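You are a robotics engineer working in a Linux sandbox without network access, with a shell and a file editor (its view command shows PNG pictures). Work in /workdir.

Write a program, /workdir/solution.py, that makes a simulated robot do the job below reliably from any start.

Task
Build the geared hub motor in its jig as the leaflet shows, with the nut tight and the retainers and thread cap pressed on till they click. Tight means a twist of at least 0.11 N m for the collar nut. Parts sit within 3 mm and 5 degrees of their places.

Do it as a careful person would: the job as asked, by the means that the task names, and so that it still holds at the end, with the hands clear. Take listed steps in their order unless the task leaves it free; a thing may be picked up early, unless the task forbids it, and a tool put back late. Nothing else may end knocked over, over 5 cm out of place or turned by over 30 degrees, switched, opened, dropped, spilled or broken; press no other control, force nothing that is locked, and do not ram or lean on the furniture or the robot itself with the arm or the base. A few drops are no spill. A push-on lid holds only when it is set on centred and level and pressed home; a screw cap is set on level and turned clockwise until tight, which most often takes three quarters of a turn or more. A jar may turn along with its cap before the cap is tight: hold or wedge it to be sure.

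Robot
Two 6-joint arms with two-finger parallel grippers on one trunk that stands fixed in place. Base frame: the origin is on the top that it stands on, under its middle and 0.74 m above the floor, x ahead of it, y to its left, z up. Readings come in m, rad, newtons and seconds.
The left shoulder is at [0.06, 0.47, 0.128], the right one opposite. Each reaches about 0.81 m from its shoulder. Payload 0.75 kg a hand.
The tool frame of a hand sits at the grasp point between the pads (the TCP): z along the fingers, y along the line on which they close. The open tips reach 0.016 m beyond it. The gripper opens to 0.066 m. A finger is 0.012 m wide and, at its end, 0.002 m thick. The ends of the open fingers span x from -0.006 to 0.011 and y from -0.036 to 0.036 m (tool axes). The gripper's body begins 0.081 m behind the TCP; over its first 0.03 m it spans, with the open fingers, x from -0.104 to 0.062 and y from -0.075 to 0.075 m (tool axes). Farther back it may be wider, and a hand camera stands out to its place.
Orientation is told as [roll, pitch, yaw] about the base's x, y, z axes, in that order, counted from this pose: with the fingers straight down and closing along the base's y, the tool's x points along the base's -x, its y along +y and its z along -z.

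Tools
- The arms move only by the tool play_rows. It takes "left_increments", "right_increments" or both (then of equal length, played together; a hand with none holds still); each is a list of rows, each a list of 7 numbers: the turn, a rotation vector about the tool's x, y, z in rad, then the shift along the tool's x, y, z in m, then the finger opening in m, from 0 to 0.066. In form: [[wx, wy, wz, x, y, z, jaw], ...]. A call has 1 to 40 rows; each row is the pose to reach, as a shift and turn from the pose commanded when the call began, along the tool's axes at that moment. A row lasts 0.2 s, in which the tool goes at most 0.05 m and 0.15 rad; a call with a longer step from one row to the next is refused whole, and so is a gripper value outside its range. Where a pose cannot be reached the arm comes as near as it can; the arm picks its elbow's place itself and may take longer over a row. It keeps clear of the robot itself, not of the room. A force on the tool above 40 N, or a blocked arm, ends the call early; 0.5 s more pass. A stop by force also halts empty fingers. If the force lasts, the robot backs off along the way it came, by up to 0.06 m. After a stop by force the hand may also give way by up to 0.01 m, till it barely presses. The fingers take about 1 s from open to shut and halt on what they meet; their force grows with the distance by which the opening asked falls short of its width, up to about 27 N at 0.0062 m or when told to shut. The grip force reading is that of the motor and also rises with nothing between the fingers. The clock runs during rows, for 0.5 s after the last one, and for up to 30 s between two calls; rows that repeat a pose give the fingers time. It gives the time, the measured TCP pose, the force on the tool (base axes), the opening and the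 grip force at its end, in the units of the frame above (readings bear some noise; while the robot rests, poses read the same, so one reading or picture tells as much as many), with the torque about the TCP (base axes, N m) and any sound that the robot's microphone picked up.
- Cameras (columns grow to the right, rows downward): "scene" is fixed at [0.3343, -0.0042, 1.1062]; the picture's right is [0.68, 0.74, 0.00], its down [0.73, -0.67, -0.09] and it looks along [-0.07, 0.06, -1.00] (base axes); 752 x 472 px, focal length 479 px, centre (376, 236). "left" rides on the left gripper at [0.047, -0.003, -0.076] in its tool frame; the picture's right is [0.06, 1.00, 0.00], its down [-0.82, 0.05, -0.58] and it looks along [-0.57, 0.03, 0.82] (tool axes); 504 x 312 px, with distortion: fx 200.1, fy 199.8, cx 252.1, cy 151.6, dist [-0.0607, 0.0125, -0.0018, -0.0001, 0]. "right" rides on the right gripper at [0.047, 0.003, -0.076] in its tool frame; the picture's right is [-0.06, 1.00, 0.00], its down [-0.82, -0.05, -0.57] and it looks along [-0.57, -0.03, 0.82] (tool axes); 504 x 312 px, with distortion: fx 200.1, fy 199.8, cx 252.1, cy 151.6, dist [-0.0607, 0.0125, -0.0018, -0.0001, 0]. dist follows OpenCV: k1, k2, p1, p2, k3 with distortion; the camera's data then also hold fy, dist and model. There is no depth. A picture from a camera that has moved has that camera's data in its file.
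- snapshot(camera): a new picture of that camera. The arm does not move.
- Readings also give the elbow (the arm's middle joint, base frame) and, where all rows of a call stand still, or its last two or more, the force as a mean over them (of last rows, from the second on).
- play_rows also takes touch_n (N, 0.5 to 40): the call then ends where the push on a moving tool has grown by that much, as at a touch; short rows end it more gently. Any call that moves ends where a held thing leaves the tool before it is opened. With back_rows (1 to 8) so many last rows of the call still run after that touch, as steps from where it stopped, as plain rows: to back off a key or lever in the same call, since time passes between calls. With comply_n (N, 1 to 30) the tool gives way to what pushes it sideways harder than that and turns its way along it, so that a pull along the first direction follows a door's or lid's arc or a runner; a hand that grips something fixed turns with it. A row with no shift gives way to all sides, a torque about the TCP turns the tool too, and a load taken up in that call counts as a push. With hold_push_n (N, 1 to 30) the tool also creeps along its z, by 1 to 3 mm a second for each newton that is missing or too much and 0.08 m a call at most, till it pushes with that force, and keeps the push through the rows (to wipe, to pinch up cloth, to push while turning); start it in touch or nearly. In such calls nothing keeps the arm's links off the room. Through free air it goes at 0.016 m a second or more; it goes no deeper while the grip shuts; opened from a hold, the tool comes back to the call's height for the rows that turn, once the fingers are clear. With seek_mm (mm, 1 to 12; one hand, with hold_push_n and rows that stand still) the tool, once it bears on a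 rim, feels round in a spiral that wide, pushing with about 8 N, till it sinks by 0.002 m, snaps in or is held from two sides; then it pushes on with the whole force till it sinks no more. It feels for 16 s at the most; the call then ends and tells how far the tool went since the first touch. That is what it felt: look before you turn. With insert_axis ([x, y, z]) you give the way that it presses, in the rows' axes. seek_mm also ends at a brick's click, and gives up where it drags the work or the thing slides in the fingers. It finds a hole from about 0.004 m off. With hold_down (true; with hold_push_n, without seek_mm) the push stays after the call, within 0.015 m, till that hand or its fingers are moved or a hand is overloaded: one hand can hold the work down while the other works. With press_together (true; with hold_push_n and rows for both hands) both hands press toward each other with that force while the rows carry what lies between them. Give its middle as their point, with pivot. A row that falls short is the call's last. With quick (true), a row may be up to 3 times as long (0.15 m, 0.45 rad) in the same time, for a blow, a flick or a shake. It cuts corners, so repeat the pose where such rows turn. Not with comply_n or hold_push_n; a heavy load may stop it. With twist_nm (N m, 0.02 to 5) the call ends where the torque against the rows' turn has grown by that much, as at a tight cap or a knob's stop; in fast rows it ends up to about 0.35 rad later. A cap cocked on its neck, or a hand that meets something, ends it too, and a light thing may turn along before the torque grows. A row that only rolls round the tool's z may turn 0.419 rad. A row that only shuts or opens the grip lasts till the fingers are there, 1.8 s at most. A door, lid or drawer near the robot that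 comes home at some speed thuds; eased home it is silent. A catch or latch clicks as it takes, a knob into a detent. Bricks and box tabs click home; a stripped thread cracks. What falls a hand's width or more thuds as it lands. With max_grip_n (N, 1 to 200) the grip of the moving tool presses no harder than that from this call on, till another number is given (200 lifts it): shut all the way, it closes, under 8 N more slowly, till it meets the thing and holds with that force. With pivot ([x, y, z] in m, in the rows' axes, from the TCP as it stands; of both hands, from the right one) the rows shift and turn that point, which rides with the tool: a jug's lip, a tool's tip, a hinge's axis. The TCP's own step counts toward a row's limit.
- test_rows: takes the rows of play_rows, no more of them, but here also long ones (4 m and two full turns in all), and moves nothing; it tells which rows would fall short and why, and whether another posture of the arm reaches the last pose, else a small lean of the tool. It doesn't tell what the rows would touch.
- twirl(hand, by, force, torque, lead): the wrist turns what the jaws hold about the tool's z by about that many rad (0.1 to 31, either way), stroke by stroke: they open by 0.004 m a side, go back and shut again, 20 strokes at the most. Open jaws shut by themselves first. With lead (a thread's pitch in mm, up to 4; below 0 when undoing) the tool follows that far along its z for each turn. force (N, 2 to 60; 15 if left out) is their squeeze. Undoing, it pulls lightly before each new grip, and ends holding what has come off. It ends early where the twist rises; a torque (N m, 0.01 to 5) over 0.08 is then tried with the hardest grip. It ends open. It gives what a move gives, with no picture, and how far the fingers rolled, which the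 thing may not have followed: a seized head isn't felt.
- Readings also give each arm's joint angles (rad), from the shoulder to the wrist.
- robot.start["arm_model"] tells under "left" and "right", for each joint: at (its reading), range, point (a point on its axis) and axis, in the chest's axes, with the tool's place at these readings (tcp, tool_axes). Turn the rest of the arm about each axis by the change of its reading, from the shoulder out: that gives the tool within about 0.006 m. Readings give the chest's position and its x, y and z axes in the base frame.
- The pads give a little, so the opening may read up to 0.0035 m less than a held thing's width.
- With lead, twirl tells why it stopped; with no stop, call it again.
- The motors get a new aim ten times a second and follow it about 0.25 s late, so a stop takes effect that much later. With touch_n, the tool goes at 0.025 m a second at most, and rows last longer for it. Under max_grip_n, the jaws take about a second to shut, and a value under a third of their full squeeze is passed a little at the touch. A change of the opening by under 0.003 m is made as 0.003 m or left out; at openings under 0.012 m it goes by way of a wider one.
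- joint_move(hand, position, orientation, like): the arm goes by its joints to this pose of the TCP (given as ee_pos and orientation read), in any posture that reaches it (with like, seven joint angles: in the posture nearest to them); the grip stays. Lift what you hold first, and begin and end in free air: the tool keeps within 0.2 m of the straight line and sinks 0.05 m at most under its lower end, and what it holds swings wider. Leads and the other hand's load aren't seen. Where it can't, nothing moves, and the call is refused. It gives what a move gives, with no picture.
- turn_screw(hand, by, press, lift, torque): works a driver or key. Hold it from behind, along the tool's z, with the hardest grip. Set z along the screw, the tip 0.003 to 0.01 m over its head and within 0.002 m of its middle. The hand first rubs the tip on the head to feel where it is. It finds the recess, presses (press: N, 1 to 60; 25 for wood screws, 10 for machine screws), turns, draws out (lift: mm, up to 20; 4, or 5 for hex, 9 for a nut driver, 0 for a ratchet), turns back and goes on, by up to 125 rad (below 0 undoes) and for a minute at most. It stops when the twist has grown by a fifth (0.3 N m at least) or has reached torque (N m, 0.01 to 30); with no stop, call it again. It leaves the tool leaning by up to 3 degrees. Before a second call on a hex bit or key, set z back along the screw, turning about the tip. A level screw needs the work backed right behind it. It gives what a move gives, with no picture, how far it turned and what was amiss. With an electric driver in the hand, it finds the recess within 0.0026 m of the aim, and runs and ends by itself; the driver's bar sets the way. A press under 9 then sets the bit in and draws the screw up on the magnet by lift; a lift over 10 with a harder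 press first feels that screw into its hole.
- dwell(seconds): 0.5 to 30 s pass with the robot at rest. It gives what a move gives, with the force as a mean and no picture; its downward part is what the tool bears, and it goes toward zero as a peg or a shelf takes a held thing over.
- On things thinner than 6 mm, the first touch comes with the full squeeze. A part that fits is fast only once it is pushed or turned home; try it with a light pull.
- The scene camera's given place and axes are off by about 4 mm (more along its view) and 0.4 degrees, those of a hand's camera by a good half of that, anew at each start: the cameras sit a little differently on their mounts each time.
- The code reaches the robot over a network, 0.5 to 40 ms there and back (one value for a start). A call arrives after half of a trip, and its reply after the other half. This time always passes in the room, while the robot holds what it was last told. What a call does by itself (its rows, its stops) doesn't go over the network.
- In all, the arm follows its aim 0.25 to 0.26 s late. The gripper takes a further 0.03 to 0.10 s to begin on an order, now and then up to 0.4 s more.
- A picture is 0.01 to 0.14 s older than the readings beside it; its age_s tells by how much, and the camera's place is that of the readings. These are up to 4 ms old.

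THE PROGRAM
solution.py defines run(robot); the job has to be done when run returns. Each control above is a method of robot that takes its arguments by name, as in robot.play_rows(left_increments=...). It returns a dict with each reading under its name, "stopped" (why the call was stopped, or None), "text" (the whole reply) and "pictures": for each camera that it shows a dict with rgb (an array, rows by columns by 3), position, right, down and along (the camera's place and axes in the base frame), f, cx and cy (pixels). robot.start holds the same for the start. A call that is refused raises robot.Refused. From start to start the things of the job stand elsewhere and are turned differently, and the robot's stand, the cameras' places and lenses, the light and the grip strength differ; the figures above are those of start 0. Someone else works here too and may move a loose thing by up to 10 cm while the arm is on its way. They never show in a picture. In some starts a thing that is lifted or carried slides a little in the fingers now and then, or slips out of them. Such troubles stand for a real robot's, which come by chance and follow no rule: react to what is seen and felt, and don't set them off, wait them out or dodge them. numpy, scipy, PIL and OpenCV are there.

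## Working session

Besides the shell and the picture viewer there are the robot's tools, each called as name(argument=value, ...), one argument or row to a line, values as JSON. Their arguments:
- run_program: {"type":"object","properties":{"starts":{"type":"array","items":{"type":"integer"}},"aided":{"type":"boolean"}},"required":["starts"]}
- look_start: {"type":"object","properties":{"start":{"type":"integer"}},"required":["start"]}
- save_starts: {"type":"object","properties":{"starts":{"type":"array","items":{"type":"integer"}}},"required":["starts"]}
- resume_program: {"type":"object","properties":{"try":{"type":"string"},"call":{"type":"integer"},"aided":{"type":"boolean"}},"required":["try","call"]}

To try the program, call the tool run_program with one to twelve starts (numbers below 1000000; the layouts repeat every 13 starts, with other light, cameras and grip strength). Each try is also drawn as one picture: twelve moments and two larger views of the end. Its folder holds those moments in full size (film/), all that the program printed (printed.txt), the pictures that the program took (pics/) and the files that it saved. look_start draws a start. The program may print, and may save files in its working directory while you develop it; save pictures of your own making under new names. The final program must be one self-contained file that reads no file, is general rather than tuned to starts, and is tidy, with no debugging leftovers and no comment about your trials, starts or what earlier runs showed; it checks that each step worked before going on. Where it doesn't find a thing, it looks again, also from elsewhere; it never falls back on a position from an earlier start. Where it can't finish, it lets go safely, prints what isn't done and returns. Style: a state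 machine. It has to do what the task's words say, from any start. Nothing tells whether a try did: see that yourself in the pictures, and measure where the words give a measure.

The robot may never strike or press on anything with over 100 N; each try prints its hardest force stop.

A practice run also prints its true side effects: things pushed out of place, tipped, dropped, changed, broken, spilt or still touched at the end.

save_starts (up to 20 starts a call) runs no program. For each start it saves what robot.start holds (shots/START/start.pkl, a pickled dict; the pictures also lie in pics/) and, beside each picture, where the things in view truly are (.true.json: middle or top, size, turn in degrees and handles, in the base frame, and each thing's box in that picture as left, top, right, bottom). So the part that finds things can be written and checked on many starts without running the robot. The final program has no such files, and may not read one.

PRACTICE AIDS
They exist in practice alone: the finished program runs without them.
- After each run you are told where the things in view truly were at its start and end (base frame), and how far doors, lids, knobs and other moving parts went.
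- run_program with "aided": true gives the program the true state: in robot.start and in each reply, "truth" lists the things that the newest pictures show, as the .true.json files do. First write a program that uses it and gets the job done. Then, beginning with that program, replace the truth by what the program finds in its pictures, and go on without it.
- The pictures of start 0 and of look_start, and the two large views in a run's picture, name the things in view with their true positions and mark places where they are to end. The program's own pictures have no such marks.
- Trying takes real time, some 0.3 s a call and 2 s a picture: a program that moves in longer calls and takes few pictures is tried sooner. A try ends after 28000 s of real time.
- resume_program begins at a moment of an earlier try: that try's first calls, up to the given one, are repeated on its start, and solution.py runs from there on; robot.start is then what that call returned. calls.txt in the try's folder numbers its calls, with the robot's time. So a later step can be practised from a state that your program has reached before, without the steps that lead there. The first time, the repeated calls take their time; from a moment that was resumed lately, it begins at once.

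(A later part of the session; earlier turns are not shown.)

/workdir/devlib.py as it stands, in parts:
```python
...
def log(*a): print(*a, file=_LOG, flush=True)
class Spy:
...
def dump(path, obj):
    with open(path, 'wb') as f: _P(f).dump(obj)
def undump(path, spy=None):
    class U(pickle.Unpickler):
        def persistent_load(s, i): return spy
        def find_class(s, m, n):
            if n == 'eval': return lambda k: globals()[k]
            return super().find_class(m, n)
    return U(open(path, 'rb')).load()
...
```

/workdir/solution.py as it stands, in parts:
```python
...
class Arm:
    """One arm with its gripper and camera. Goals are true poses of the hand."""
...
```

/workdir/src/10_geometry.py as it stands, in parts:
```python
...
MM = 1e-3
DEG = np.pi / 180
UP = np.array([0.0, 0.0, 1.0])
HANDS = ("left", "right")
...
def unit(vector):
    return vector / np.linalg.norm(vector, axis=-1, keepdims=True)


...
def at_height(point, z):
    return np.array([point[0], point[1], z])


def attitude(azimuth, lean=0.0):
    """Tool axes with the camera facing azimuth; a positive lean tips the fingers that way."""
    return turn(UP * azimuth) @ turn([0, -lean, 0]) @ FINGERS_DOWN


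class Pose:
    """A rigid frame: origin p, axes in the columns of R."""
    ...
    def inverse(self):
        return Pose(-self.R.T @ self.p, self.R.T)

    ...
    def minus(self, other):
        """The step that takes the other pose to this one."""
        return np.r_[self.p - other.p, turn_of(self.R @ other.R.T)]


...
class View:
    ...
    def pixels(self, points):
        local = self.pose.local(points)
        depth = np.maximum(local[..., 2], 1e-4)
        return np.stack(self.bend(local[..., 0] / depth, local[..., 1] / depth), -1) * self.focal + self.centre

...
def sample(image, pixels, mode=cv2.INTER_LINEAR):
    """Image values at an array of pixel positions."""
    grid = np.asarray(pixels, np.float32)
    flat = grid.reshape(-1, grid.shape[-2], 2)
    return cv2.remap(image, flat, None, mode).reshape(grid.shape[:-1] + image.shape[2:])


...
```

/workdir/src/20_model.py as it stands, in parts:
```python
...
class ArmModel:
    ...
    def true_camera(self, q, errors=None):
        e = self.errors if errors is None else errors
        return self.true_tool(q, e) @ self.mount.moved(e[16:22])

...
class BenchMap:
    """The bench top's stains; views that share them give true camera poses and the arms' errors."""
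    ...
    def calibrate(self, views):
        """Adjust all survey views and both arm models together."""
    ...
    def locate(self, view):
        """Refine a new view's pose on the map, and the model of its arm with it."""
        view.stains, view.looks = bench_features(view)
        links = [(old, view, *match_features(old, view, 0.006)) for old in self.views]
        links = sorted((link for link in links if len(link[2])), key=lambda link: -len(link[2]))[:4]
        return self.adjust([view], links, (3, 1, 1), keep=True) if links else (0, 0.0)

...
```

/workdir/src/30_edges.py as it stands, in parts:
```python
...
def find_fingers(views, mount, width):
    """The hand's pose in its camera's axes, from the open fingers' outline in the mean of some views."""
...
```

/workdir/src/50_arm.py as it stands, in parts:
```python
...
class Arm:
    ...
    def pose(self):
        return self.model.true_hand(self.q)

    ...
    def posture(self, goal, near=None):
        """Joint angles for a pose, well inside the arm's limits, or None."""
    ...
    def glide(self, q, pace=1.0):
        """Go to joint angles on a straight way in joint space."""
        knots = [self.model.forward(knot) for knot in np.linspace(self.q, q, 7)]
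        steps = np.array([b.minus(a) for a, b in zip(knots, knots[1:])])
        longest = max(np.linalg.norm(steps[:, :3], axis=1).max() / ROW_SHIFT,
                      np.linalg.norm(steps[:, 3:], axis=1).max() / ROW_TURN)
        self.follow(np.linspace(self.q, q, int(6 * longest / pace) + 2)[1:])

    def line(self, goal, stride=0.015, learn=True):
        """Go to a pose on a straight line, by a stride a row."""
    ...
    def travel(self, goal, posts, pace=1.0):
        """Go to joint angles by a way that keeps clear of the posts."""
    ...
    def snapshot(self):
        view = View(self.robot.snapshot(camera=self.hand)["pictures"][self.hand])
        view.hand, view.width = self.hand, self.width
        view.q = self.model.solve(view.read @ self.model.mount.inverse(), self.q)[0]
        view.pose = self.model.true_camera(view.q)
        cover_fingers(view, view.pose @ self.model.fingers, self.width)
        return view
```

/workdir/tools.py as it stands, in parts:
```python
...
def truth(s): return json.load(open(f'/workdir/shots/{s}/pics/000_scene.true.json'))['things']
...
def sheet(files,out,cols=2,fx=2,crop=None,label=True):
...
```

```bash
cd /workdir; cat src/40_space.py src/50_arm.py devlib.py exp/common.py build.py dev.py tools.py
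```

```text
# ---------------------------------------------------------------- free space

TIP = np.array([4.5, 0, 16]) * MM
FINGER_SECTIONS = np.array([[16, 0, 9, 0, 2], [0, -6, 12.5, 1.5, 8.7], [-20, -13.4, 17, 3.6, 17],
                            [-40, -22, 25, 5, 24], [-52, -25, 27, 6, 26], [-72, -20, 18, 7, 27]])
HAND_BOXES = [(-21, 18, 77, -96, -72), (18, 38, 10, -92, -82), (38, 63, 14, -94, -70), (-38, -21, 40, -94, -84),
              (-108, -84, 25, -125, -92), (-84, -62, 25, -138, -99), (-62, -25, 25, -132, -108)]
FIXED_POSTS = np.array([[0, 0, 0.05, 1.0], [0.06, 0.47, 0.085, 0.19], [0.06, -0.47, 0.085, 0.19],
                        [-0.2, -0.14, 0.12, 0.2], [-0.2, 0, 0.12, 0.2], [-0.2, 0.14, 0.12, 0.2]])


def box_points(x0, x1, half, z0, z1):
    axes = [np.linspace(a, b, int((b - a) / 8) + 2) for a, b in ((x0, x1), (-half, half))]
    return np.stack(np.meshgrid(*axes, [z0, z1]), -1).reshape(-1, 3)


def finger_points():
    heights = np.r_[np.arange(16, -20, -4), np.arange(-20, -73, -8)]
    sections = np.array([np.interp(-heights, -FINGER_SECTIONS[:, 0], column) for column in FINGER_SECTIONS.T]).T
    return np.array([[x, y, z] for z, x0, x1, y0, y1 in sections for x in np.linspace(x0, x1, 5) for y in (y0, y1)])


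FINGER_POINTS = finger_points() * MM
BODY_POINTS = np.vstack([box_points(*box) for box in HAND_BOXES]) * MM
WRIST_POINTS = np.linspace([0, 0, -0.128], [0, 0, -0.2], 4)


def balls(points, radius):
    return np.c_[points, np.full(len(points), radius)]


def hand_balls(width):
    """The hand as balls (x, y, z, radius) in its own axes."""
    finger = FINGER_POINTS + [0, width / 2, 0]
    return np.vstack([balls(finger, 0), balls(finger * [1, -1, 1], 0), balls(BODY_POINTS, 3 * MM),
                      balls(WRIST_POINTS, 0.036)])


def load_balls(shape, pose):
    """A held part as balls."""
    points = [[*radius * heading(angle)[:2], z] for _, radius, bottom, top in shape.tubes
              for z in np.linspace(bottom, top, int((top - bottom) / 0.012) + 2)
              for angle in np.linspace(0, 2 * np.pi, int(radius / 0.0015) + 4, endpoint=False)]
    return balls(pose.apply(points), 0)


def clearance(cloud, pose, posts):
    """The least gap between balls that ride on a pose and upright posts (x, y, radius, top)."""
    centres = pose.apply(cloud[:, :3])
    aside = np.linalg.norm(centres[:, None, :2] - posts[:, :2], axis=-1) - posts[:, 2]
    above = centres[:, 2:] - posts[:, 3]
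    gaps = np.hypot(np.maximum(aside, 0), np.maximum(above, 0)) + np.minimum(np.maximum(aside, above), 0)
    return (gaps - cloud[:, 3:]).min()


def headroom(cloud, pose):
    return (pose.apply(cloud[:, :3])[:, 2] - cloud[:, 3]).min()


def hand_at(point, azimuth, lean):
    """The hand's pose with the middle between its fingertips at a point."""
    R = attitude(azimuth, lean)
    return Pose(point - R @ TIP, R)


# ---------------------------------------------------------------- moving an arm

OPEN = 0.066
FRICTION_BAND = np.array([2.0, 10.0, 7.0, 3.0, 2.4, 2.2]) * 1e-3
START_SAG = np.array([0, 0, 10, 0, 0, 0]) * MM
ROW_SHIFT, ROW_TURN = 0.035, 0.11
ARM_SPAN = 0.595
SAFE_GAP = 9 * MM


class Setback(Exception):
    """A step did not work as planned."""


class Slack:
    """How far each joint rests from its aim: a lag, and a band of friction to either side (a Kalman filter)."""

    def __init__(self, lag):
        self.state = np.c_[lag, FRICTION_BAND]
        self.doubt = np.tile(np.diag([4e-3, 2e-3]) ** 2, (6, 1, 1))

    def lead(self, side):
        return self.state[:, 0] + side * self.state[:, 1]

    def learn(self, lead, side, travel):
        self.doubt[:, 0, 0] += 1e-3 ** 2 + (0.01 * travel) ** 2
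        self.doubt[:, 1, 1] += (0.001 * travel) ** 2
        for joint in np.flatnonzero(side):
            mix = np.array([1, side[joint]])
            gain = self.doubt[joint] @ mix / (mix @ self.doubt[joint] @ mix + 1.3e-3 ** 2)
            self.state[joint] += gain * (lead[joint] - self.state[joint] @ mix)
            self.doubt[joint] -= np.outer(gain, mix @ self.doubt[joint])
        self.state[:, 1] = np.clip(self.state[:, 1], 0.3 * FRICTION_BAND, 3 * FRICTION_BAND)


class Arm:
    """One arm with its gripper and camera. Goals are true poses of the hand."""

    def __init__(self, robot, hand):
        self.robot, self.hand = robot, hand
        self.model = ArmModel(robot.start, hand)
        self.shoulder = self.model.points[1]
        self.note(robot.start)
        self.model.mount = self.read.inverse() @ View(robot.start["pictures"][hand]).read
        self.model.fingers = self.model.mount.inverse()
        hanging = self.read.moved(START_SAG + np.r_[0, 0, 0, 0.017 * np.cross(heading(self.bearing(self.read.p)), UP)])
        self.aim = self.model.solve(hanging, self.q)[0]
        self.slack = Slack((self.aim - self.q) / 2)
        self.jaw = OPEN
        self.load = np.zeros((0, 4))

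    def note(self, reply):
        self.reply = {key: value for key, value in reply.items() if key != "pictures"}
        angles = reply[self.hand + "_orientation"]
        self.read = Pose(reply[self.hand + "_ee_pos"], Rotation.from_euler("xyz", angles).as_matrix() @ FINGERS_DOWN)
        self.q = self.model.solve(self.read, np.array(reply[self.hand + "_joint angles"])[JOINTS])[0]
        self.width = reply[self.hand + "_gripper_width"]

    @property
    def pose(self):
        return self.model.true_hand(self.q)

    def bearing(self, point):
        return np.arctan2(point[1] - self.shoulder[1], point[0] - self.shoulder[0])

    def joints_for(self, goal, near=None):
        return self.model.solve(goal, self.q if near is None else near, self.model.true_hand)[0]

    def posture(self, goal, near=None):
        """Joint angles for a pose, well inside the arm's limits, or None."""
        wrist = goal.apply([0, 0, -0.2])
        if not 0.16 < np.linalg.norm(wrist - self.shoulder) < ARM_SPAN:
            return None
        if near is None:
            mirror = self.model.axes[0, 2]
            bearing, azimuth = self.bearing(wrist), np.arctan2(goal.R[1, 1], goal.R[0, 1]) - np.pi / 2
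            near = np.array([mirror * bearing, 0, 1.6, 0, 1.5, mirror * wrap(bearing - azimuth)])
        q, miss = self.model.solve(goal, near, self.model.true_hand)
        low, high = self.model.limits.T
        return q if miss < 1e-4 and (q > low + 0.07).all() and (q < high - 0.07).all() and q[4] > 0.3 else None

    def gap(self, q, posts, cloud):
        """The least gap between the posts and the arm at these joint angles."""
        joints = self.model.chain(q)[1]
        links = np.vstack([np.linspace(joints[2], joints[4], 9), np.linspace(joints[1], joints[2], 9)[4:]])
        return min(clearance(cloud, self.model.true_hand(q), posts), clearance(balls(links, 0.032), Pose(), posts))

    def play(self, aims, jaws=None, **options):
        """Send joint aims as rows."""
        jaws = [self.jaw] * len(aims) if jaws is None else jaws
        for first in range(0, len(aims), 40):
            origin = self.model.forward(self.aim).inverse()
            steps = [origin @ self.model.forward(aim) for aim in aims[first:first + 40]]
            rows = [[*turn_of(step.R).tolist(), *step.p.tolist(), float(jaw)] for step, jaw in zip(steps, jaws[first:])]
            self.note(self.robot.play_rows(**{self.hand + "_increments": rows}, **options))
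            self.aim, self.jaw = np.array(aims[first + len(rows) - 1]), rows[-1][-1]
            if self.reply["stopped"]:
                self.aim = self.q + self.slack.lead(0)
                raise Setback(f"the {self.hand} arm was stopped: {self.reply['stopped']}")

    def follow(self, path, learn=True):
        """Run through joint angles, aiming beyond each joint's friction in the way that it goes."""
        start, last, side, aims = self.q, self.q, np.zeros(6), []
        for q in path:
            moving = np.abs(q - last) > 5e-4
            side, last = np.where(moving, np.sign(q - last), side), np.where(moving, q, last)
            aims.append(q + self.slack.lead(side))
        self.play(aims)
        if learn:
            self.slack.learn(self.aim - self.q, side, np.abs(self.q - start).max())

    def glide(self, q, pace=1.0):
        """Go to joint angles on a straight way in joint space."""
        knots = [self.model.forward(knot) for knot in np.linspace(self.q, q, 7)]
        steps = np.array([b.minus(a) for a, b in zip(knots, knots[1:])])
        longest = max(np.linalg.norm(steps[:, :3], axis=1).max() / ROW_SHIFT,
                      np.linalg.norm(steps[:, 3:], axis=1).max() / ROW_TURN)
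        self.follow(np.linspace(self.q, q, int(6 * longest / pace) + 2)[1:])

    def line(self, goal, stride=0.015, learn=True):
        """Go to a pose on a straight line, by a stride a row."""
        start, path = self.pose, [self.q]
        step = goal.minus(start)
        count = int(max(np.linalg.norm(step[:3]) / stride, np.linalg.norm(step[3:]) / ROW_TURN)) + 1
        for n in range(1, count + 1):
            path.append(self.joints_for(start.moved(step * n / count), path[-1]))
        self.follow(path[1:], learn)

    def settle(self, goal, point=TIP, across=0.5 * MM, height=1 * MM, tries=6):
        """Bring a point of the hand to its place in the goal; the wrist takes up small misses."""
        for _ in range(tries):
            pose = self.pose
            miss = np.r_[goal.apply(point) - pose.apply(point), goal.minus(pose)[3:]]
            coarse = abs(miss[2]) > height or np.linalg.norm(miss[3:5]) > 0.9 * DEG
            if not coarse and np.linalg.norm(miss[:2]) < across:
                break
            weight = 1 / np.array([0.1 * MM, 0.1 * MM, 0.5 * MM, 0.4 * DEG, 0.4 * DEG, 1 * DEG])
            free = np.array([1, coarse, coarse, 1, 1, 1])
            J = weight[:, None] * self.model.jacobian(self.q, self.read.apply(point)) * free
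            self.follow([self.q + np.linalg.solve(J.T @ J + 1e3 * np.eye(6), J.T @ (weight * miss))])

    def travel(self, goal, posts, pace=1.0):
        """Go to joint angles by a way that keeps clear of the posts."""
        cloud = np.vstack([hand_balls(self.width), self.load])

        def room(q):
            return min(self.gap(q, posts, cloud), headroom(cloud, self.model.true_hand(q)))

        def free(a, b):
            count = int(np.abs((b - a) * [0.6, 0.6, 0.4, 0.25, 0.25, 0.13]).sum() / 0.014) + 2
            knots = np.linspace(a, b, count + 1)[1:-1]
            return all(room(q) > least for q in knots[np.argsort(np.arange(len(knots)) % 4, kind="stable")])

        least = min(SAFE_GAP, room(self.q) - 1 * MM, room(goal) - 1 * MM)
        for stops in self.detours(self.q, goal):
            way = [self.q, *stops, goal]
            if all(room(q) > least for q in stops) and all(free(a, b) for a, b in zip(way, way[1:])):
                for q in way[1:]:
                    self.glide(q, pace)
                return
        raise Setback(f"no free way for the {self.hand} arm")

    def detours(self, start, goal):
        """Ever longer lists of stops between two postures."""
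        def shifted(q, step):
            return self.posture(self.model.true_hand(q).moved(np.array(step)), q)

        yield []
        chance = np.random.default_rng(0)
        for spread in np.linspace(0.02, 0.2, 150):
            shares = np.sort(np.clip(chance.uniform(-0.3, 1.3, 1 + (chance.random() < 4 * spread)), 0, 1))
            stops = []
            for share in shares:
                q = start + share * (goal - start)
                q[5] = start[5] + np.clip(share + chance.normal(0, 0.4), 0, 1) * (goal[5] - start[5])
                stops.append(shifted(q, [*chance.normal(0, spread / 2, 2), chance.uniform(0, 1.3 * spread)]))
            if all(q is not None for q in stops):
                yield stops

    def grip(self, jaw, **options):
        self.play([self.aim] * 2, [jaw] * 2, **options)

    def snapshot(self):
        view = View(self.robot.snapshot(camera=self.hand)["pictures"][self.hand])
        view.hand, view.width = self.hand, self.width
        view.q = self.model.solve(view.read @ self.model.mount.inverse(), self.q)[0]
        view.pose = self.model.true_camera(view.q)
        cover_fingers(view, view.pose @ self.model.fingers, self.width)
        return view


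# ---- development only
import pickle, time, sys, os
np.set_printoptions(precision=2, suppress=True, linewidth=200)
_LOG = open('log.txt', 'w')
def log(*a): print(*a, file=_LOG, flush=True)
class Spy:
    def __init__(s, robot): s.r = robot; s.start = robot.start; s.n = 0; s.Refused = robot.Refused; s.rec = []
    def __getattr__(s, name):
        def f(**k):
            o = getattr(s.r, name)(**k); s.n += 1
            s.rec.append((name, k, {a: b for a, b in o.items() if a != 'pictures'}))
            return o
        return f
class _P(pickle.Pickler):
    def persistent_id(s, o): return 'robot' if isinstance(o, Spy) else None
    def reducer_override(s, o):
        if isinstance(o, View): o.blurred = None
        if isinstance(o, type) and globals().get(o.__name__) is o and o.__module__ == Pose.__module__: return (eval, (o.__name__,))
        return NotImplemented
def dump(path, obj):
    with open(path, 'wb') as f: _P(f).dump(obj)
def undump(path, spy=None):
    class U(pickle.Unpickler):
        def persistent_load(s, i): return spy
        def find_class(s, m, n):
            if n == 'eval': return lambda k: globals()[k]
            return super().find_class(m, n)
    return U(open(path, 'rb')).load()
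def overlay(v, shape, pose, size=330, pad=1.2, extra=(), centre=None, r=None):
    c = pose.apply([0, 0, shape.height / 2]) if centre is None else centre; u = v.pixels(c)
    r = (r or np.hypot(shape.radius, shape.height / 2)) * 200 / v.pose.local(c)[2] * pad
    g = np.stack(np.meshgrid(np.linspace(r, -r, size), np.linspace(r, -r, size)), -1) + u
    im = sample(v.rgb, g, cv2.INTER_CUBIC)[..., ::-1].copy()
    for (sh, P), col in zip([(shape, pose)] + list(extra), [(255, 0, 255), (255, 255, 0), (0, 128, 255)]):
        o = sh.outline(v, P)
        if len(o.points):
            for p in v.pixels(P.apply(o.points)): cv2.circle(im, tuple(np.int32(np.clip((r - (p - u)) / 2 / r * (size - 1), -999, 999) * 16)), 16, col, -1, cv2.LINE_AA, 4)
    return im
SURVEY=[(.30,-.40,.17,10,-25),(.33,-.27,.14,-50,-10),(.30,-.13,.17,30,-25),(.27,-.02,.15,90,0),(.20,-.08,.15,140,-5),(.24,-.17,.12,160,10),(.25,-.27,.14,175,-10),(.22,-.40,.15,170,0),(.24,-.33,.12,80,-20),(.28,-.2,.2,50,15)]
def mirror(hand,x,y,z,az,lean):
    s=1 if hand=='right' else -1
    return Pose([x,y*s,z],attitude(az*DEG*s,lean*DEG))
def seed(arm,goal):
    s=1 if arm.hand=='right' else -1
    d=goal.p-arm.model.points[0]; b=np.arctan2(d[1],d[0]); az=np.arctan2(-goal.R[1,0]+goal.R[1,2]*0,-goal.R[0,0])
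    return np.array([s*b,0,1.6,0,1.5,s*wrap(b-az)])
def goto(arm,goal):
    q=arm.joints_for(goal,seed(arm,goal)); arm.glide(q); return q
def survey(robot):
    arms={h:Arm(robot,h) for h in HANDS}; V=[]
    for h in HANDS: goto(arms[h],mirror(h,.36,-.42,.24,0,0))
    for h in HANDS:
        for s in SURVEY:
            q=goto(arms[h],mirror(h,*s)); V.append(arms[h].snapshot()); log(h,s,q,(arms[h].q-q)*1000,arms[h].lag*1000)
        goto(arms[h],mirror(h,.36,-.42,.24,0,0))
    B=BenchMap({h:arms[h].model for h in HANDS}); log(B.calibrate(V))
    for h in HANDS:
        m=arms[h].model; m.fingers,s=find_fingers([v for v in V if v.hand==h],m.mount,.066); log(h,s,m.fingers.inverse().p*1000,m.errors/np.r_[[DEG]*9,[MM]*3,[DEG]*2,[MM]*5,[DEG]*3])
    return arms,B
import sys,glob
parts=sorted(glob.glob('/workdir/src/[1-8]*.py'))
parts+=['/workdir/devlib.py','/workdir/exp/common.py',sys.argv[1]] if len(sys.argv)>1 else sorted(glob.glob('/workdir/src/9*.py'))
src=''.join(open(p).read() for p in parts); compile(src,'solution.py','exec')
open('/workdir/solution.py','w').write(src); print(len(src.splitlines()),'lines')
import glob,pickle,json,sys,time
for f in sorted(glob.glob('/workdir/src/[1-8]*.py')): exec(compile(open(f).read(),f,'exec'))
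from tools import sheet,save,load,truth
np.set_printoptions(precision=2,suppress=True,linewidth=170)
def readpose(o,h): return Pose(o[h+'_ee_pos'],Rotation.from_euler('xyz',o[h+'_orientation']).as_matrix()@FINGERS_DOWN)
def calviews(run):
    st,out=pickle.load(open(run+'/cal.pkl','rb')); M={h:ArmModel(st,h) for h in HANDS}; V=[]
    for h in HANDS:
        ms=[readpose(o,h).inverse()@View(p).read for hh,o,p in out if hh==h]
        M[h].mount=ms[0].moved(np.mean([m.minus(ms[0]) for m in ms],0))
    for h,o,p in out:
        v=View(p); v.hand=h; v.ee=readpose(o,h); v.qj=np.array(o[h+'_joint angles'])[JOINTS]
        v.q=M[h].solve(v.read@M[h].mount.inverse(),v.qj)[0]; V.append(v)
    return st,M,V
exec(open('/workdir/devlib.py').read().replace("open('log.txt', 'w')","sys.stdout"))
import pickle, json, numpy as np, cv2
def load(s): return pickle.load(open(f'/workdir/shots/{s}/start.pkl','rb'))
def truth(s): return json.load(open(f'/workdir/shots/{s}/pics/000_scene.true.json'))['things']
def save(p,rgb): cv2.imwrite(p,cv2.cvtColor(np.ascontiguousarray(rgb),cv2.COLOR_RGB2BGR))
def ortho(pic,z=0.0,x0=-0.3,x1=0.45,y0=-0.6,y1=0.6,res=0.001):
    xs=np.arange(x1,x0,-res); ys=np.arange(y1,y0,-res)
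    X,Y=np.meshgrid(xs,ys,indexing='ij')
    P=np.stack([X,Y,np.full_like(X,z)],-1)-np.array(pic['position'])
    d=P@np.array(pic['along'])
    u=P@np.array(pic['right'])/d*pic['f']+pic['cx']; v=P@np.array(pic['down'])/d*pic['f']+pic['cy']
    return cv2.remap(pic['rgb'],u.astype(np.float32),v.astype(np.float32),cv2.INTER_CUBIC)
import glob,sys
def sheet(files,out,cols=2,fx=2,crop=None,label=True):
    ims=[]
    for f in files:
        im=cv2.imread(f) if isinstance(f,str) else f
        if crop: im=im[crop[1]:crop[3],crop[0]:crop[2]]
        im=cv2.resize(im,None,fx=fx,fy=fx,interpolation=cv2.INTER_CUBIC if fx>=1 else cv2.INTER_AREA)
        if label and isinstance(f,str): cv2.putText(im,f.split('/')[-1][:-4],(4,16),0,.5,(0,255,255),1)
        ims.append(im)
    H=max(i.shape[0] for i in ims); W=max(i.shape[1] for i in ims)
    ims=[cv2.copyMakeBorder(i,0,H-i.shape[0],0,W-i.shape[1],0) for i in ims]
    while len(ims)%cols: ims.append(np.zeros_like(ims[0]))
    cv2.imwrite(out,np.vstack([np.hstack(ims[i:i+cols]) for i in range(0,len(ims),cols)]))
```

View /workdir/v/a.png

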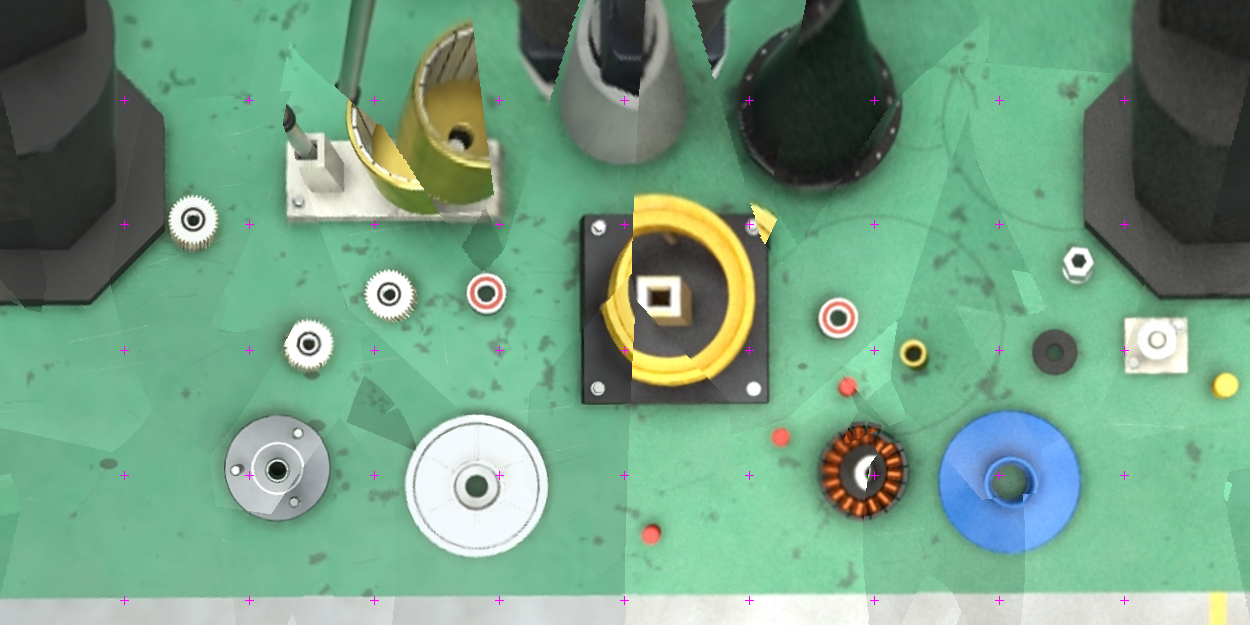

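View /workdir/start0/pics/000_scene.png

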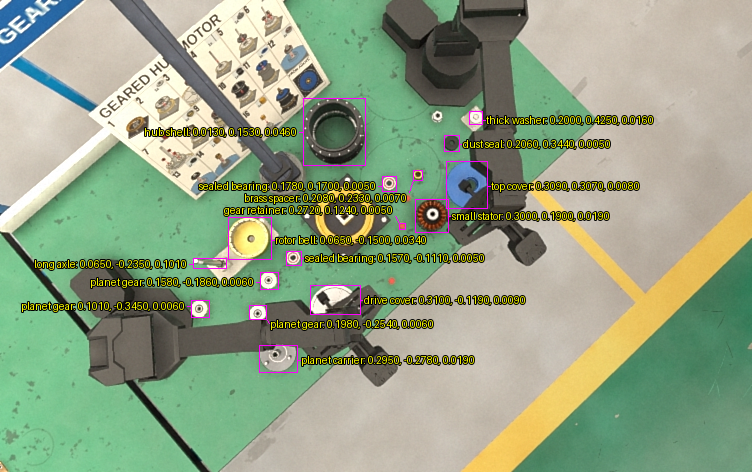

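```bash
cd /workdir; ls runs runs/011*; ls pics; cat refine.py; python -c "
from tools import *
for t in truth(0): print(t)
"
```

```text
runs:
002_start1
003_start0
004_start0
005_start0
006_start0
006_start11
006_start4
007_start0
008_start0
008_start4
009_start0
010_start0
011_start0

runs/011_start0:
D.pkl
calls.txt
film
film.png
log.txt
pics
printed.txt
solution.py
from dev import *
def refine(make,p0,sets,sd=1.5,reaches=(4,3,2,1.5,1.5),yaw=False):
    """make(p)->Shape; sets: [(pose,views)]"""
    p=np.array(p0,float); poses=[s[0] for s in sets]; n=len(p)
    for reach in reaches:
        S=make(p); obs=[]
        for k,(_,vs) in enumerate(sets):
            for v in vs:
                E=S.edges; keep=v.sees(poses[k].apply(E.points))&~S.hides(E.points,poses[k].local(v.pose.p))
                if keep.sum()<3: continue
                o=E.only(keep); u,nn=o.project(v,poses[k]); obs.append((k,v,keep,nn,*find_edges(v,u,nn,o.contrasts,reach)))
        def mv(k,d): return poses[k].moved(np.r_[d[n+3*k:n+3*k+2]*MM,0,0,0,d[n+3*k+2]*DEG*yaw])
        def res(d):
            E=make(p+d[:n]).edges
            return np.concatenate([((v.pixels(mv(k,d).apply(E.points[keep]))-f)*nn).sum(1) for k,v,keep,nn,f,w in obs])
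        r,J=slopes(res,n+3*len(sets),1e-3); w=np.concatenate([o[5] for o in obs]); d=np.zeros(J.shape[1])
        pri=np.r_[np.ones(n)/np.square(sd),[.01]*3*len(sets)]; x0=np.r_[p-p0,[0]*3*len(sets)]
        for sc in np.geomspace(reach,.3*reach,6):
            t=w/(1+((r+J@d)/sc)**2)**2/.35**2/4; d=-np.linalg.solve(J.T@(J*t[:,None])+np.diag(pri),J.T@(t*r)+pri*x0)
        poses=[mv(k,d) for k in range(len(sets))]; p=p+d[:n]
    return p,poses,np.mean(w*(abs(r+J@d)<.6))
{'name': 'drive cover', 'centre': [0.31, -0.119, 0.009], 'size': [0.114, 0.114, 0.018], 'yaw': 90.0, 'tilt': 0, 'foot_top_z': [0.0, 0.018], 'box': [310, 285, 360, 314]}
{'name': 'sealed bearing', 'centre': [0.157, -0.111, 0.005], 'size': [0.032, 0.032, 0.01], 'yaw': 121.0, 'tilt': 0, 'foot_top_z': [0.0, 0.01], 'box': [286, 251, 301, 265]}
{'name': 'long axle', 'centre': [0.065, -0.235, 0.101], 'size': [0.017, 0.017, 0.186], 'yaw': 90.0, 'tilt': 0, 'foot_top_z': [0.008, 0.194], 'box': [193, 258, 226, 268]}
{'name': 'planet carrier', 'centre': [0.295, -0.278, 0.019], 'size': [0.084, 0.084, 0.038], 'yaw': 61.0, 'tilt': 0, 'foot_top_z': [0.0, 0.038], 'box': [259, 345, 297, 372]}
{'name': 'planet gear', 'centre': [0.158, -0.186, 0.006], 'size': [0.035, 0.035, 0.012], 'yaw': 77.0, 'tilt': 0, 'foot_top_z': [0.0, 0.012], 'box': [260, 272, 278, 289]}
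{'name': 'planet gear', 'centre': [0.198, -0.254, 0.006], 'size': [0.035, 0.035, 0.012], 'yaw': 71.0, 'tilt': 0, 'foot_top_z': [0.0, 0.012], 'box': [249, 305, 266, 319]}
{'name': 'planet gear', 'centre': [0.101, -0.345, 0.006], 'size': [0.035, 0.035, 0.012], 'yaw': 58.0, 'tilt': 0, 'foot_top_z': [0.0, 0.012], 'box': [191, 300, 209, 317]}
{'name': 'rotor bell', 'centre': [0.065, -0.15, 0.034], 'size': [0.09, 0.09, 0.051], 'yaw': 90.0, 'tilt': 0, 'foot_top_z': [0.008, 0.059], 'box': [228, 217, 271, 259]}
{'name': 'small stator', 'centre': [0.3, 0.19, 0.019], 'size': [0.075, 0.075, 0.038], 'yaw': 85.0, 'tilt': 0, 'foot_top_z': [0.0, 0.038], 'box': [415, 199, 448, 232]}
{'name': 'hub shell', 'centre': [0.013, 0.153, 0.046], 'size': [0.134, 0.134, 0.091], 'yaw': 70.0, 'tilt': 0, 'foot_top_z': [0.0, 0.091], 'box': [303, 98, 365, 165]}
{'name': 'top cover', 'centre': [0.309, 0.307, 0.008], 'size': [0.114, 0.114, 0.016], 'yaw': 93.0, 'tilt': 0, 'foot_top_z': [0.0, 0.016], 'box': [446, 161, 487, 208]}
{'name': 'sealed bearing', 'centre': [0.178, 0.17, 0.005], 'size': [0.032, 0.032, 0.01], 'yaw': 122.0, 'tilt': 0, 'foot_top_z': [0.0, 0.01], 'box': [382, 176, 396, 191]}
{'name': 'dust seal', 'centre': [0.206, 0.344, 0.005], 'size': [0.036, 0.036, 0.009], 'yaw': 107.0, 'tilt': 0, 'foot_top_z': [0.0, 0.009], 'box': [444, 135, 459, 151]}
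{'name': 'brass spacer', 'centre': [0.208, 0.233, 0.007], 'size': [0.02, 0.02, 0.014], 'yaw': 60.0, 'tilt': 0, 'foot_top_z': [0.0, 0.014], 'box': [413, 170, 422, 180]}
{'name': 'thick washer', 'centre': [0.2, 0.425, 0.016], 'size': [0.03, 0.03, 0.004], 'yaw': 90.0, 'tilt': 0, 'foot_top_z': [0.014, 0.018], 'box': [469, 111, 482, 124]}
{'name': 'gear retainer', 'centre': [0.272, 0.124, 0.005], 'size': [0.014, 0.014, 0.009], 'yaw': 80.0, 'tilt': 0, 'foot_top_z': [0.0, 0.009], 'box': [399, 223, 405, 229]}
```

```bash
cd /workdir; cat > exp/common.py <<'EOF'
SURVEY=[(.30,-.40,.17,10,-25),(.33,-.27,.14,-50,-10),(.30,-.13,.17,30,-25),(.27,-.02,.15,90,0),(.20,-.08,.15,140,-5),(.24,-.17,.12,160,10),(.25,-.27,.14,175,-10),(.22,-.40,.15,170,0),(.24,-.33,.12,80,-20),(.28,-.2,.2,50,15)]
def mirror(hand,x,y,z,az,lean):
    s=1 if hand=='right' else -1
    return Pose([x,y*s,z],attitude(az*DEG*s,lean*DEG))
def goto(arm,goal):
    q=arm.posture(goal); arm.glide(q); return q
def survey(robot):
    arms={h:Arm(robot,h) for h in HANDS}; V=[]
    for h in HANDS: goto(arms[h],mirror(h,.36,-.42,.24,0,0))
    for h in HANDS:
        for s in SURVEY:
            q=goto(arms[h],mirror(h,*s)); V.append(arms[h].snapshot()); log(h,s,q,(arms[h].q-q)*1000,arms[h].slack.state.T.ravel()*1000)
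        goto(arms[h],mirror(h,.36,-.42,.24,0,0))
    B=BenchMap({h:arms[h].model for h in HANDS}); log(B.calibrate(V))
    for h in HANDS:
        m=arms[h].model; m.fingers,s=find_fingers([v for v in V if v.hand==h],m.mount,.066); log(h,s,m.fingers.inverse().p*1000,m.errors/np.r_[[DEG]*9,[MM]*3,[DEG]*2,[MM]*5,[DEG]*3])
    return arms,B
EOF
cat > exp/e4.py <<'EOF'
def run(robot):
    robot=Spy(robot)
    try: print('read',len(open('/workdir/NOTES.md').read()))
    except Exception as e: print('cannot read',e)
    arms,B=survey(robot)
    print('calls',robot.n); dump('ck.pkl',(arms,B))
    a=arms['right']; V=[]
    for p,az,lean in [((.16,-.26,.2),170,20),((.12,-.33,.2),120,20),((.17,-.2,.16),200,30),((.11,-.25,.24),170,0)]:
        q=a.posture(Pose(p,attitude(az*DEG,lean*DEG)))
        if q is None: print('no',p); continue
        a.travel(q,np.vstack([FIXED_POSTS,[.063,-.236,.012,.194],[.063,-.151,.045,.06]]))
        v=a.snapshot(); p0=v.pose; r=B.locate(v); log(r,v.pose.minus(p0)*1000,v.pose.minus(a.model.true_camera(v.q))*1000); V.append(v)
    dump('V.pkl',V)
EOF
python build.py exp/e4.py
```

```text
917 lines
```

run_program(
  starts=[0],
)

```text
start 0: the program ran to its end; ended at 82 s after 52 calls; force stops 0; side effects: none; picture: runs/012_start0/film.png
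truly, at the start (base frame, m): drive cover middle [0.31, -0.119, 0.009], turned 90.0 degrees; sealed bearing middle [0.157, -0.111, 0.005], turned 121.0 degrees; long axle middle [0.065, -0.235, 0.101], turned 90.0 degrees; planet carrier middle [0.295, -0.278, 0.019], turned 61.0 degrees; planet gear middle [0.158, -0.186, 0.006], turned 77.0 degrees; planet gear middle [0.198, -0.254, 0.006], turned 71.0 degrees; planet gear middle [0.101, -0.345, 0.006], turned 58.0 degrees; rotor bell middle [0.065, -0.15, 0.034], turned 90.0 degrees; small stator middle [0.3, 0.19, 0.019], turned 85.0 degrees; hub shell middle [0.013, 0.153, 0.046], turned 70.0 degrees; top cover middle [0.309, 0.307, 0.008], turned 93.0 degrees; sealed bearing middle [0.178, 0.17, 0.005], turned 122.0 degrees; dust seal middle [0.206, 0.344, 0.005], turned 107.0 degrees; brass spacer middle [0.208, 0.233, 0.007], turned 60.0 degrees; thick washer middle [0.2, 0.425, 0.016], turned 90.0 degrees; gear retainer middle [0.272, 0.124, 0.005], turned 80.0 degrees
truly, at the end (base frame, m): drive cover middle [0.31, -0.119, 0.009], turned 90.0 degrees; sealed bearing middle [0.157, -0.111, 0.005], turned 121.0 degrees; long axle middle [0.065, -0.235, 0.101], turned 90.0 degrees; planet carrier middle [0.295, -0.278, 0.019], turned 61.0 degrees; planet gear middle [0.158, -0.186, 0.006], turned 77.0 degrees; planet gear middle [0.198, -0.254, 0.006], turned 71.0 degrees; planet gear middle [0.101, -0.345, 0.006], turned 58.0 degrees; rotor bell middle [0.065, -0.15, 0.034], turned 90.0 degrees; small stator middle [0.3, 0.19, 0.019], turned 85.0 degrees; hub shell middle [0.013, 0.153, 0.046], turned 70.0 degrees; top cover middle [0.309, 0.307, 0.008], turned 93.0 degrees; sealed bearing middle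 [0.178, 0.17, 0.005], turned 122.0 degrees; dust seal middle [0.206, 0.344, 0.005], turned 107.0 degrees; brass spacer middle [0.208, 0.233, 0.007], turned 60.0 degrees; thick washer middle [0.2, 0.425, 0.016], turned 90.0 degrees; gear retainer middle [0.272, 0.124, 0.005], turned 80.0 degrees
read 3285
calls 44
```

```bash
cd /workdir; cat runs/012_start0/log.txt; ls runs/012_start0/pics | tail -5; rm -f v/b.png; python -c "
from dev import *
V=undump('runs/012_start0/V.pkl')
sheet([v.rgb[::-1,::-1,::-1].copy() for v in V],'v/b.png',2,1.6)
"
```

```text
left (0.3, -0.4, 0.17, 10, -25) [ 0.26 -0.05  1.89  0.04  1.74  0.08] [ 1.71  1.53 -1.25  4.22 -5.99  6.34] [  2.16 -14.22 -14.01   0.72  14.55  -1.34   1.1   10.19   6.57   1.21   4.12   2.06]
left (0.33, -0.27, 0.14, -50, -10) [ 0.54 -0.02  1.9   0.18  1.29  1.35] [  1.13   2.49   4.69  -1.71  -0.69 -10.14] [  1.06 -16.65 -18.61   2.4   15.21   8.17   1.09  10.16   6.52   1.23   4.11   2.6 ]
left (0.3, -0.13, 0.17, 30, -25) [0.88 0.49 1.12 0.16 1.93 0.39] [ 1.6  -2.66  1.29 -0.84  1.36  4.62] [ -0.49 -14.06 -19.75   3.17  13.96   4.05   1.07  10.19   6.65   1.18   4.03   3.03]
left (0.27, -0.02, 0.15, 90, 0) [ 1.13  0.5   1.11 -0.    1.53 -0.44] [-0.12  2.44 -2.71  5.39  0.54  4.45] [ -0.37 -16.42 -17.14  -2.03  13.48  -0.24   1.07  10.16   6.62   1.24   4.07   3.08]
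left (0.2, -0.08, 0.15, 140, -5) [ 1.27  0.23  1.53 -0.08  1.41 -1.16] [-2.94  5.24 -4.8   0.99  1.17 -1.6 ] [  2.45 -20.91 -13.16  -2.98  12.35   1.29   1.1   10.8    7.34   1.25   4.09   3.07]
left (0.24, -0.17, 0.12, 160, 10) [ 0.94  0.06  1.87  0.18  1.26 -1.92] [ 2.46 -0.51 -1.45 -8.96  0.14 -3.86] [  0.36 -20.43 -11.77   4.72  12.21   5.01   1.41  10.79   7.36   2.32   4.09   3.03]
left (0.25, -0.27, 0.14, 175, -10) [ 0.92 -0.29  2.19 -0.16  1.16 -2.08] [ 3.43 -5.91  0.94  7.   -3.11  8.05] [ -2.66 -15.14 -12.61  -0.22  14.99  -2.18   1.48  10.74   7.35   4.01   4.06   3.1 ]
left (0.22, -0.4, 0.15, 170, 0) [ 0.41 -0.6   2.37 -0.    1.37 -2.55] [ -0.51 -14.7    4.61  -0.24  -2.95  -2.44] [ -2.18  -1.4  -16.93  -0.01  17.27   0.11   1.47  10.61   7.31   4.04   4.63   3.08]
left (0.24, -0.33, 0.12, 80, -20) [ 0.82 -0.16  2.17 -0.19  1.44 -0.52] [-1.59 12.19 -0.68 -2.33  3.56  4.06] [ -0.65 -13.17 -16.27   2.26  13.76  -3.77   1.52  10.23   7.29   4.     4.59   2.91]
left (0.28, -0.2, 0.2, 50, 15) [ 0.89 -0.2   1.91 -0.    1.17  0.02] [ 2.58  1.94  2.62 -0.49  2.25  2.38] [ -3.08 -14.56 -18.73   2.63  12.1   -6.     1.5   10.73   7.32   4.1    5.12   2.89]
right (0.3, -0.4, 0.17, 10, -25) [ 0.26 -0.05  1.89  0.04  1.74  0.08] [ 0.78  0.25  4.97  2.76 -8.76 -4.  ] [  4.4   -8.87 -19.1   -2.56  14.57   3.11   1.43  10.2    6.64   2.85   5.37   2.12]
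right (0.33, -0.27, 0.14, -50, -10) [ 0.54 -0.02  1.9   0.18  1.29  1.35] [ 4.14  0.31  0.16  0.88  2.58 -4.78] [  0.35  -9.17 -19.26  -3.42  12.07   7.58   1.37  10.2    6.63   2.84   5.42   2.39]
right (0.3, -0.13, 0.17, 30, -25) [0.88 0.49 1.12 0.16 1.93 0.39] [-2.17 -0.28  7.1  -1.74 -0.03  9.59] [  2.46  -8.9  -25.5   -1.89  12.1   -0.93   1.39  10.2    7.39   2.66   5.43   3.34]
right (0.27, -0.02, 0.15, 90, 0) [ 1.13  0.5   1.11 -0.    1.53 -0.44] [ 4.46  3.01 -5.66 -1.81  1.81  4.32] [ -1.85 -11.82 -20.03  -0.14  10.48  -5.1    1.35  10.17   7.33   2.64   5.58   3.39]
right (0.2, -0.08, 0.15, 140, -5) [ 1.27  0.23  1.53 -0.08  1.41 -1.16] [-2.52  3.87 -2.5   0.05 -1.88 -4.93] [  0.57 -15.13 -17.97  -0.19  12.28  -0.36   1.37  10.64   7.71   2.64   5.56   3.34]
right (0.24, -0.17, 0.12, 160, 10) [ 0.94  0.06  1.87  0.18  1.26 -1.92] [ 5.14 -2.07  0.44 -3.99 -7.45  3.13] [ -3.79 -13.14 -18.4    3.09  19.46  -3.37   2.05  10.62   7.71   3.28   5.48   3.37]
right (0.25, -0.27, 0.14, 175, -10) [ 0.92 -0.29  2.19 -0.16  1.16 -2.08] [-8.81 -8.68  3.96 10.74 -1.   -8.41] [  3.98  -5.39 -21.94  -4.22  20.35   4.15   1.87  10.54   7.67   6.21   5.48   3.3 ]
right (0.22, -0.4, 0.15, 170, 0) [ 0.41 -0.6   2.37 -0.    1.37 -2.55] [  2.03 -10.15  -2.85   0.55  10.23   3.98] [  2.09   4.08 -19.28  -4.68  12.53   0.44   1.89  10.45   7.7    6.14   3.43   3.33]
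right (0.24, -0.33, 0.12, 80, -20) [ 0.82 -0.16  2.17 -0.19  1.44 -0.52] [-1.03 12.43 -3.86 -1.64 -1.23 -2.65] [  3.09  -7.92 -15.57  -3.08  13.74   2.97   1.92  10.07   7.56   6.11   3.44   3.44]
right (0.28, -0.2, 0.2, 50, 15) [ 0.89 -0.2   1.91 -0.    1.17  0.02] [-1.43 -3.74  4.42  5.02 11.05 -3.61] [  4.44  -5.23 -19.72  -6.87   5.58   6.36   1.93   9.11   7.61   5.03   6.02   3.48]
(1921, np.float64(0.40968361432717604))
left 1.0 [ 47.73  -4.54 -73.7 ] [-0.45  0.27  0.12  0.9   1.25 -1.46  0.    0.01 -0.07  0.73  0.18 -0.05  0.02 -0.29 -0.08  0.13 -0.49 -0.98 -0.13 -0.15 -0.09  0.01]
right 1.0 [ 48.3    3.39 -76.48] [ 0.64  0.13 -0.18 -1.1   0.02  0.73 -0.01 -0.01 -0.04 -0.74 -0.18 -1.27 -0.13 -0.04 -0.29  0.21  0.39  0.44 -0.48  0.07 -0.19  0.  ]
(118, np.float64(0.30583561094956535)) [-0.57 -0.26  0.19 -0.17  0.44 -0.85] [-0.01 -0.    0.03 -0.03  0.23 -0.04]
(199, np.float64(0.32567532896011836)) [ 0.21  0.67 -0.3   1.43 -0.35  1.31] [-0.01  0.14 -0.03  0.71 -0.03  0.53]
(68, np.float64(0.3874031519365045)) [-0.08 -0.44  0.16 -1.14  0.6  -0.47] [-0.01 -0.11  0.09 -0.72  0.34 -0.2 ]
(127, np.float64(0.25081305905701473)) [ 0.06 -0.14  0.1  -0.18 -0.16  0.05] [ 0.02 -0.05  0.05 -0.23 -0.1   0.08]
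057_right.png
060_right.json
060_right.png
062_right.json
062_right.png
```

View /workdir/v/b.png

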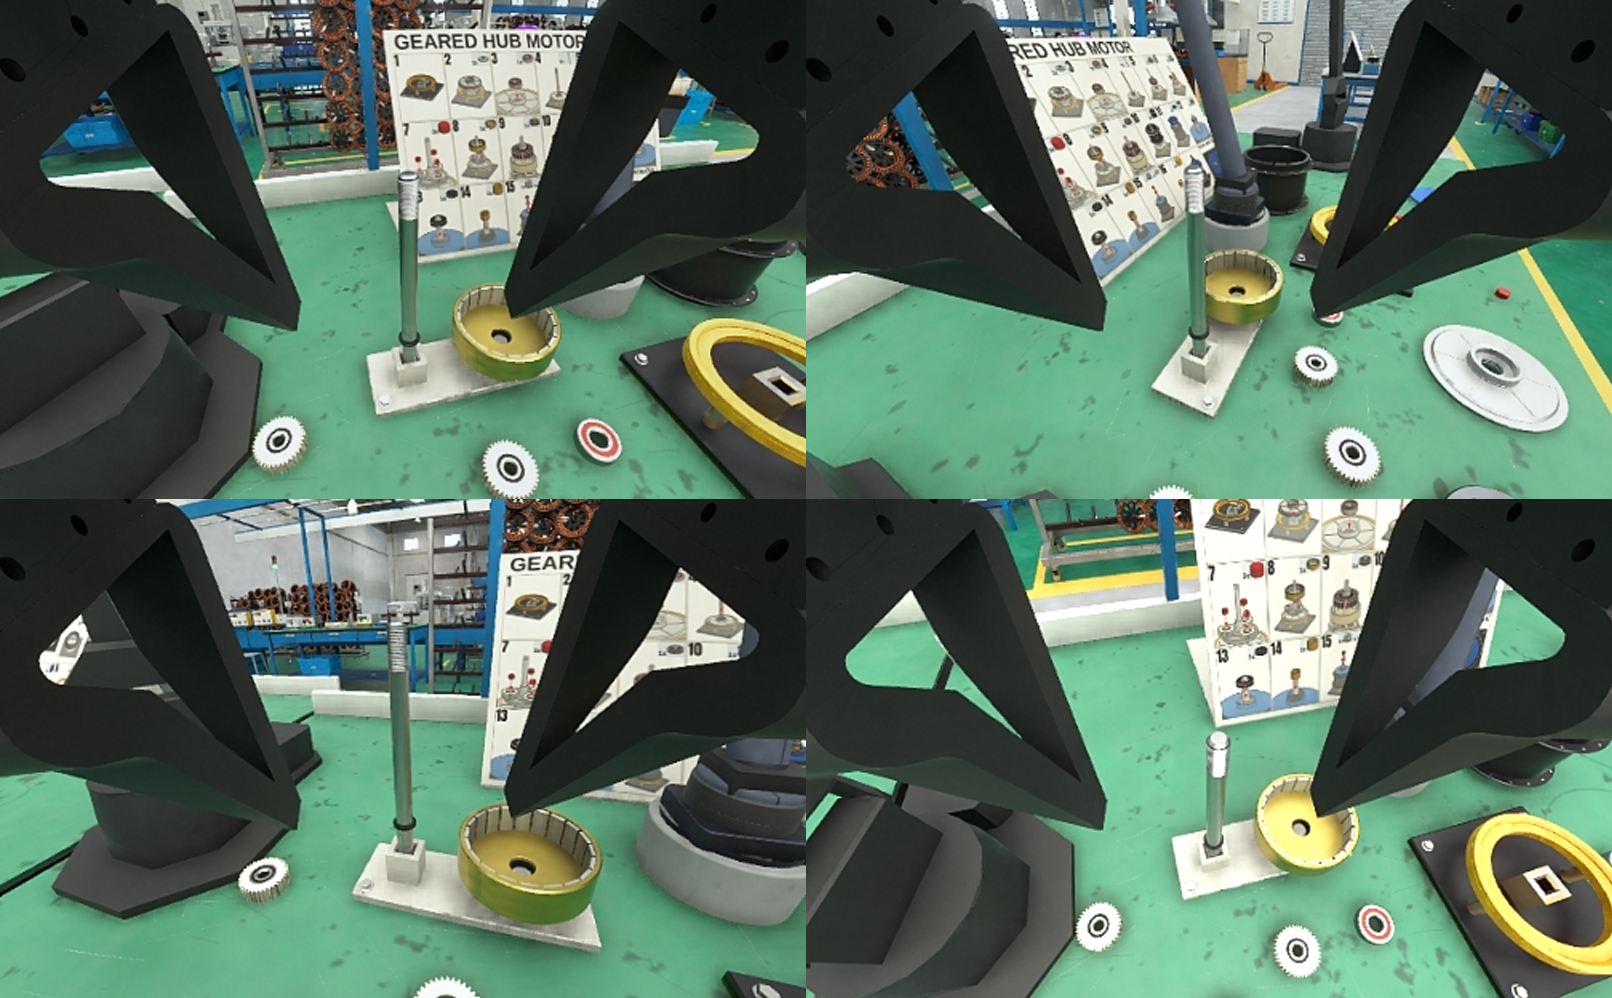

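```bash
cd /workdir; rm -f v/b.png; cat > t4.py <<'EOF'
from dev import *
V=undump('runs/012_start0/V.pkl')
ims=[]
for v in V:
    c=np.array([.0632,-.2358,0]); d=unit(at_height(v.pose.p-c,0)); s=np.cross(UP,d)
    u=np.arange(-20,20,.2)*MM; z=np.arange(205,0,-.2)*MM
    P=c+u[None,:,None]*s+z[:,None,None]*UP
    im=sample(v.rgb,v.pixels(P),cv2.INTER_CUBIC)[...,::-1].copy()
    for k in range(0,205,10): cv2.line(im,(0,int((205-k)*5)),(12,int((205-k)*5)),(255,0,255)); cv2.putText(im,str(k),(14,int((205-k)*5)+4),0,.35,(255,0,255))
    for k in (-6,6):
        im[::8,int((k+20)*5)]=(255,0,255)
    ims.append(im)
sheet(ims,'v/b.png',4,1)
EOF
python t4.py
```

```text
(no output)
```

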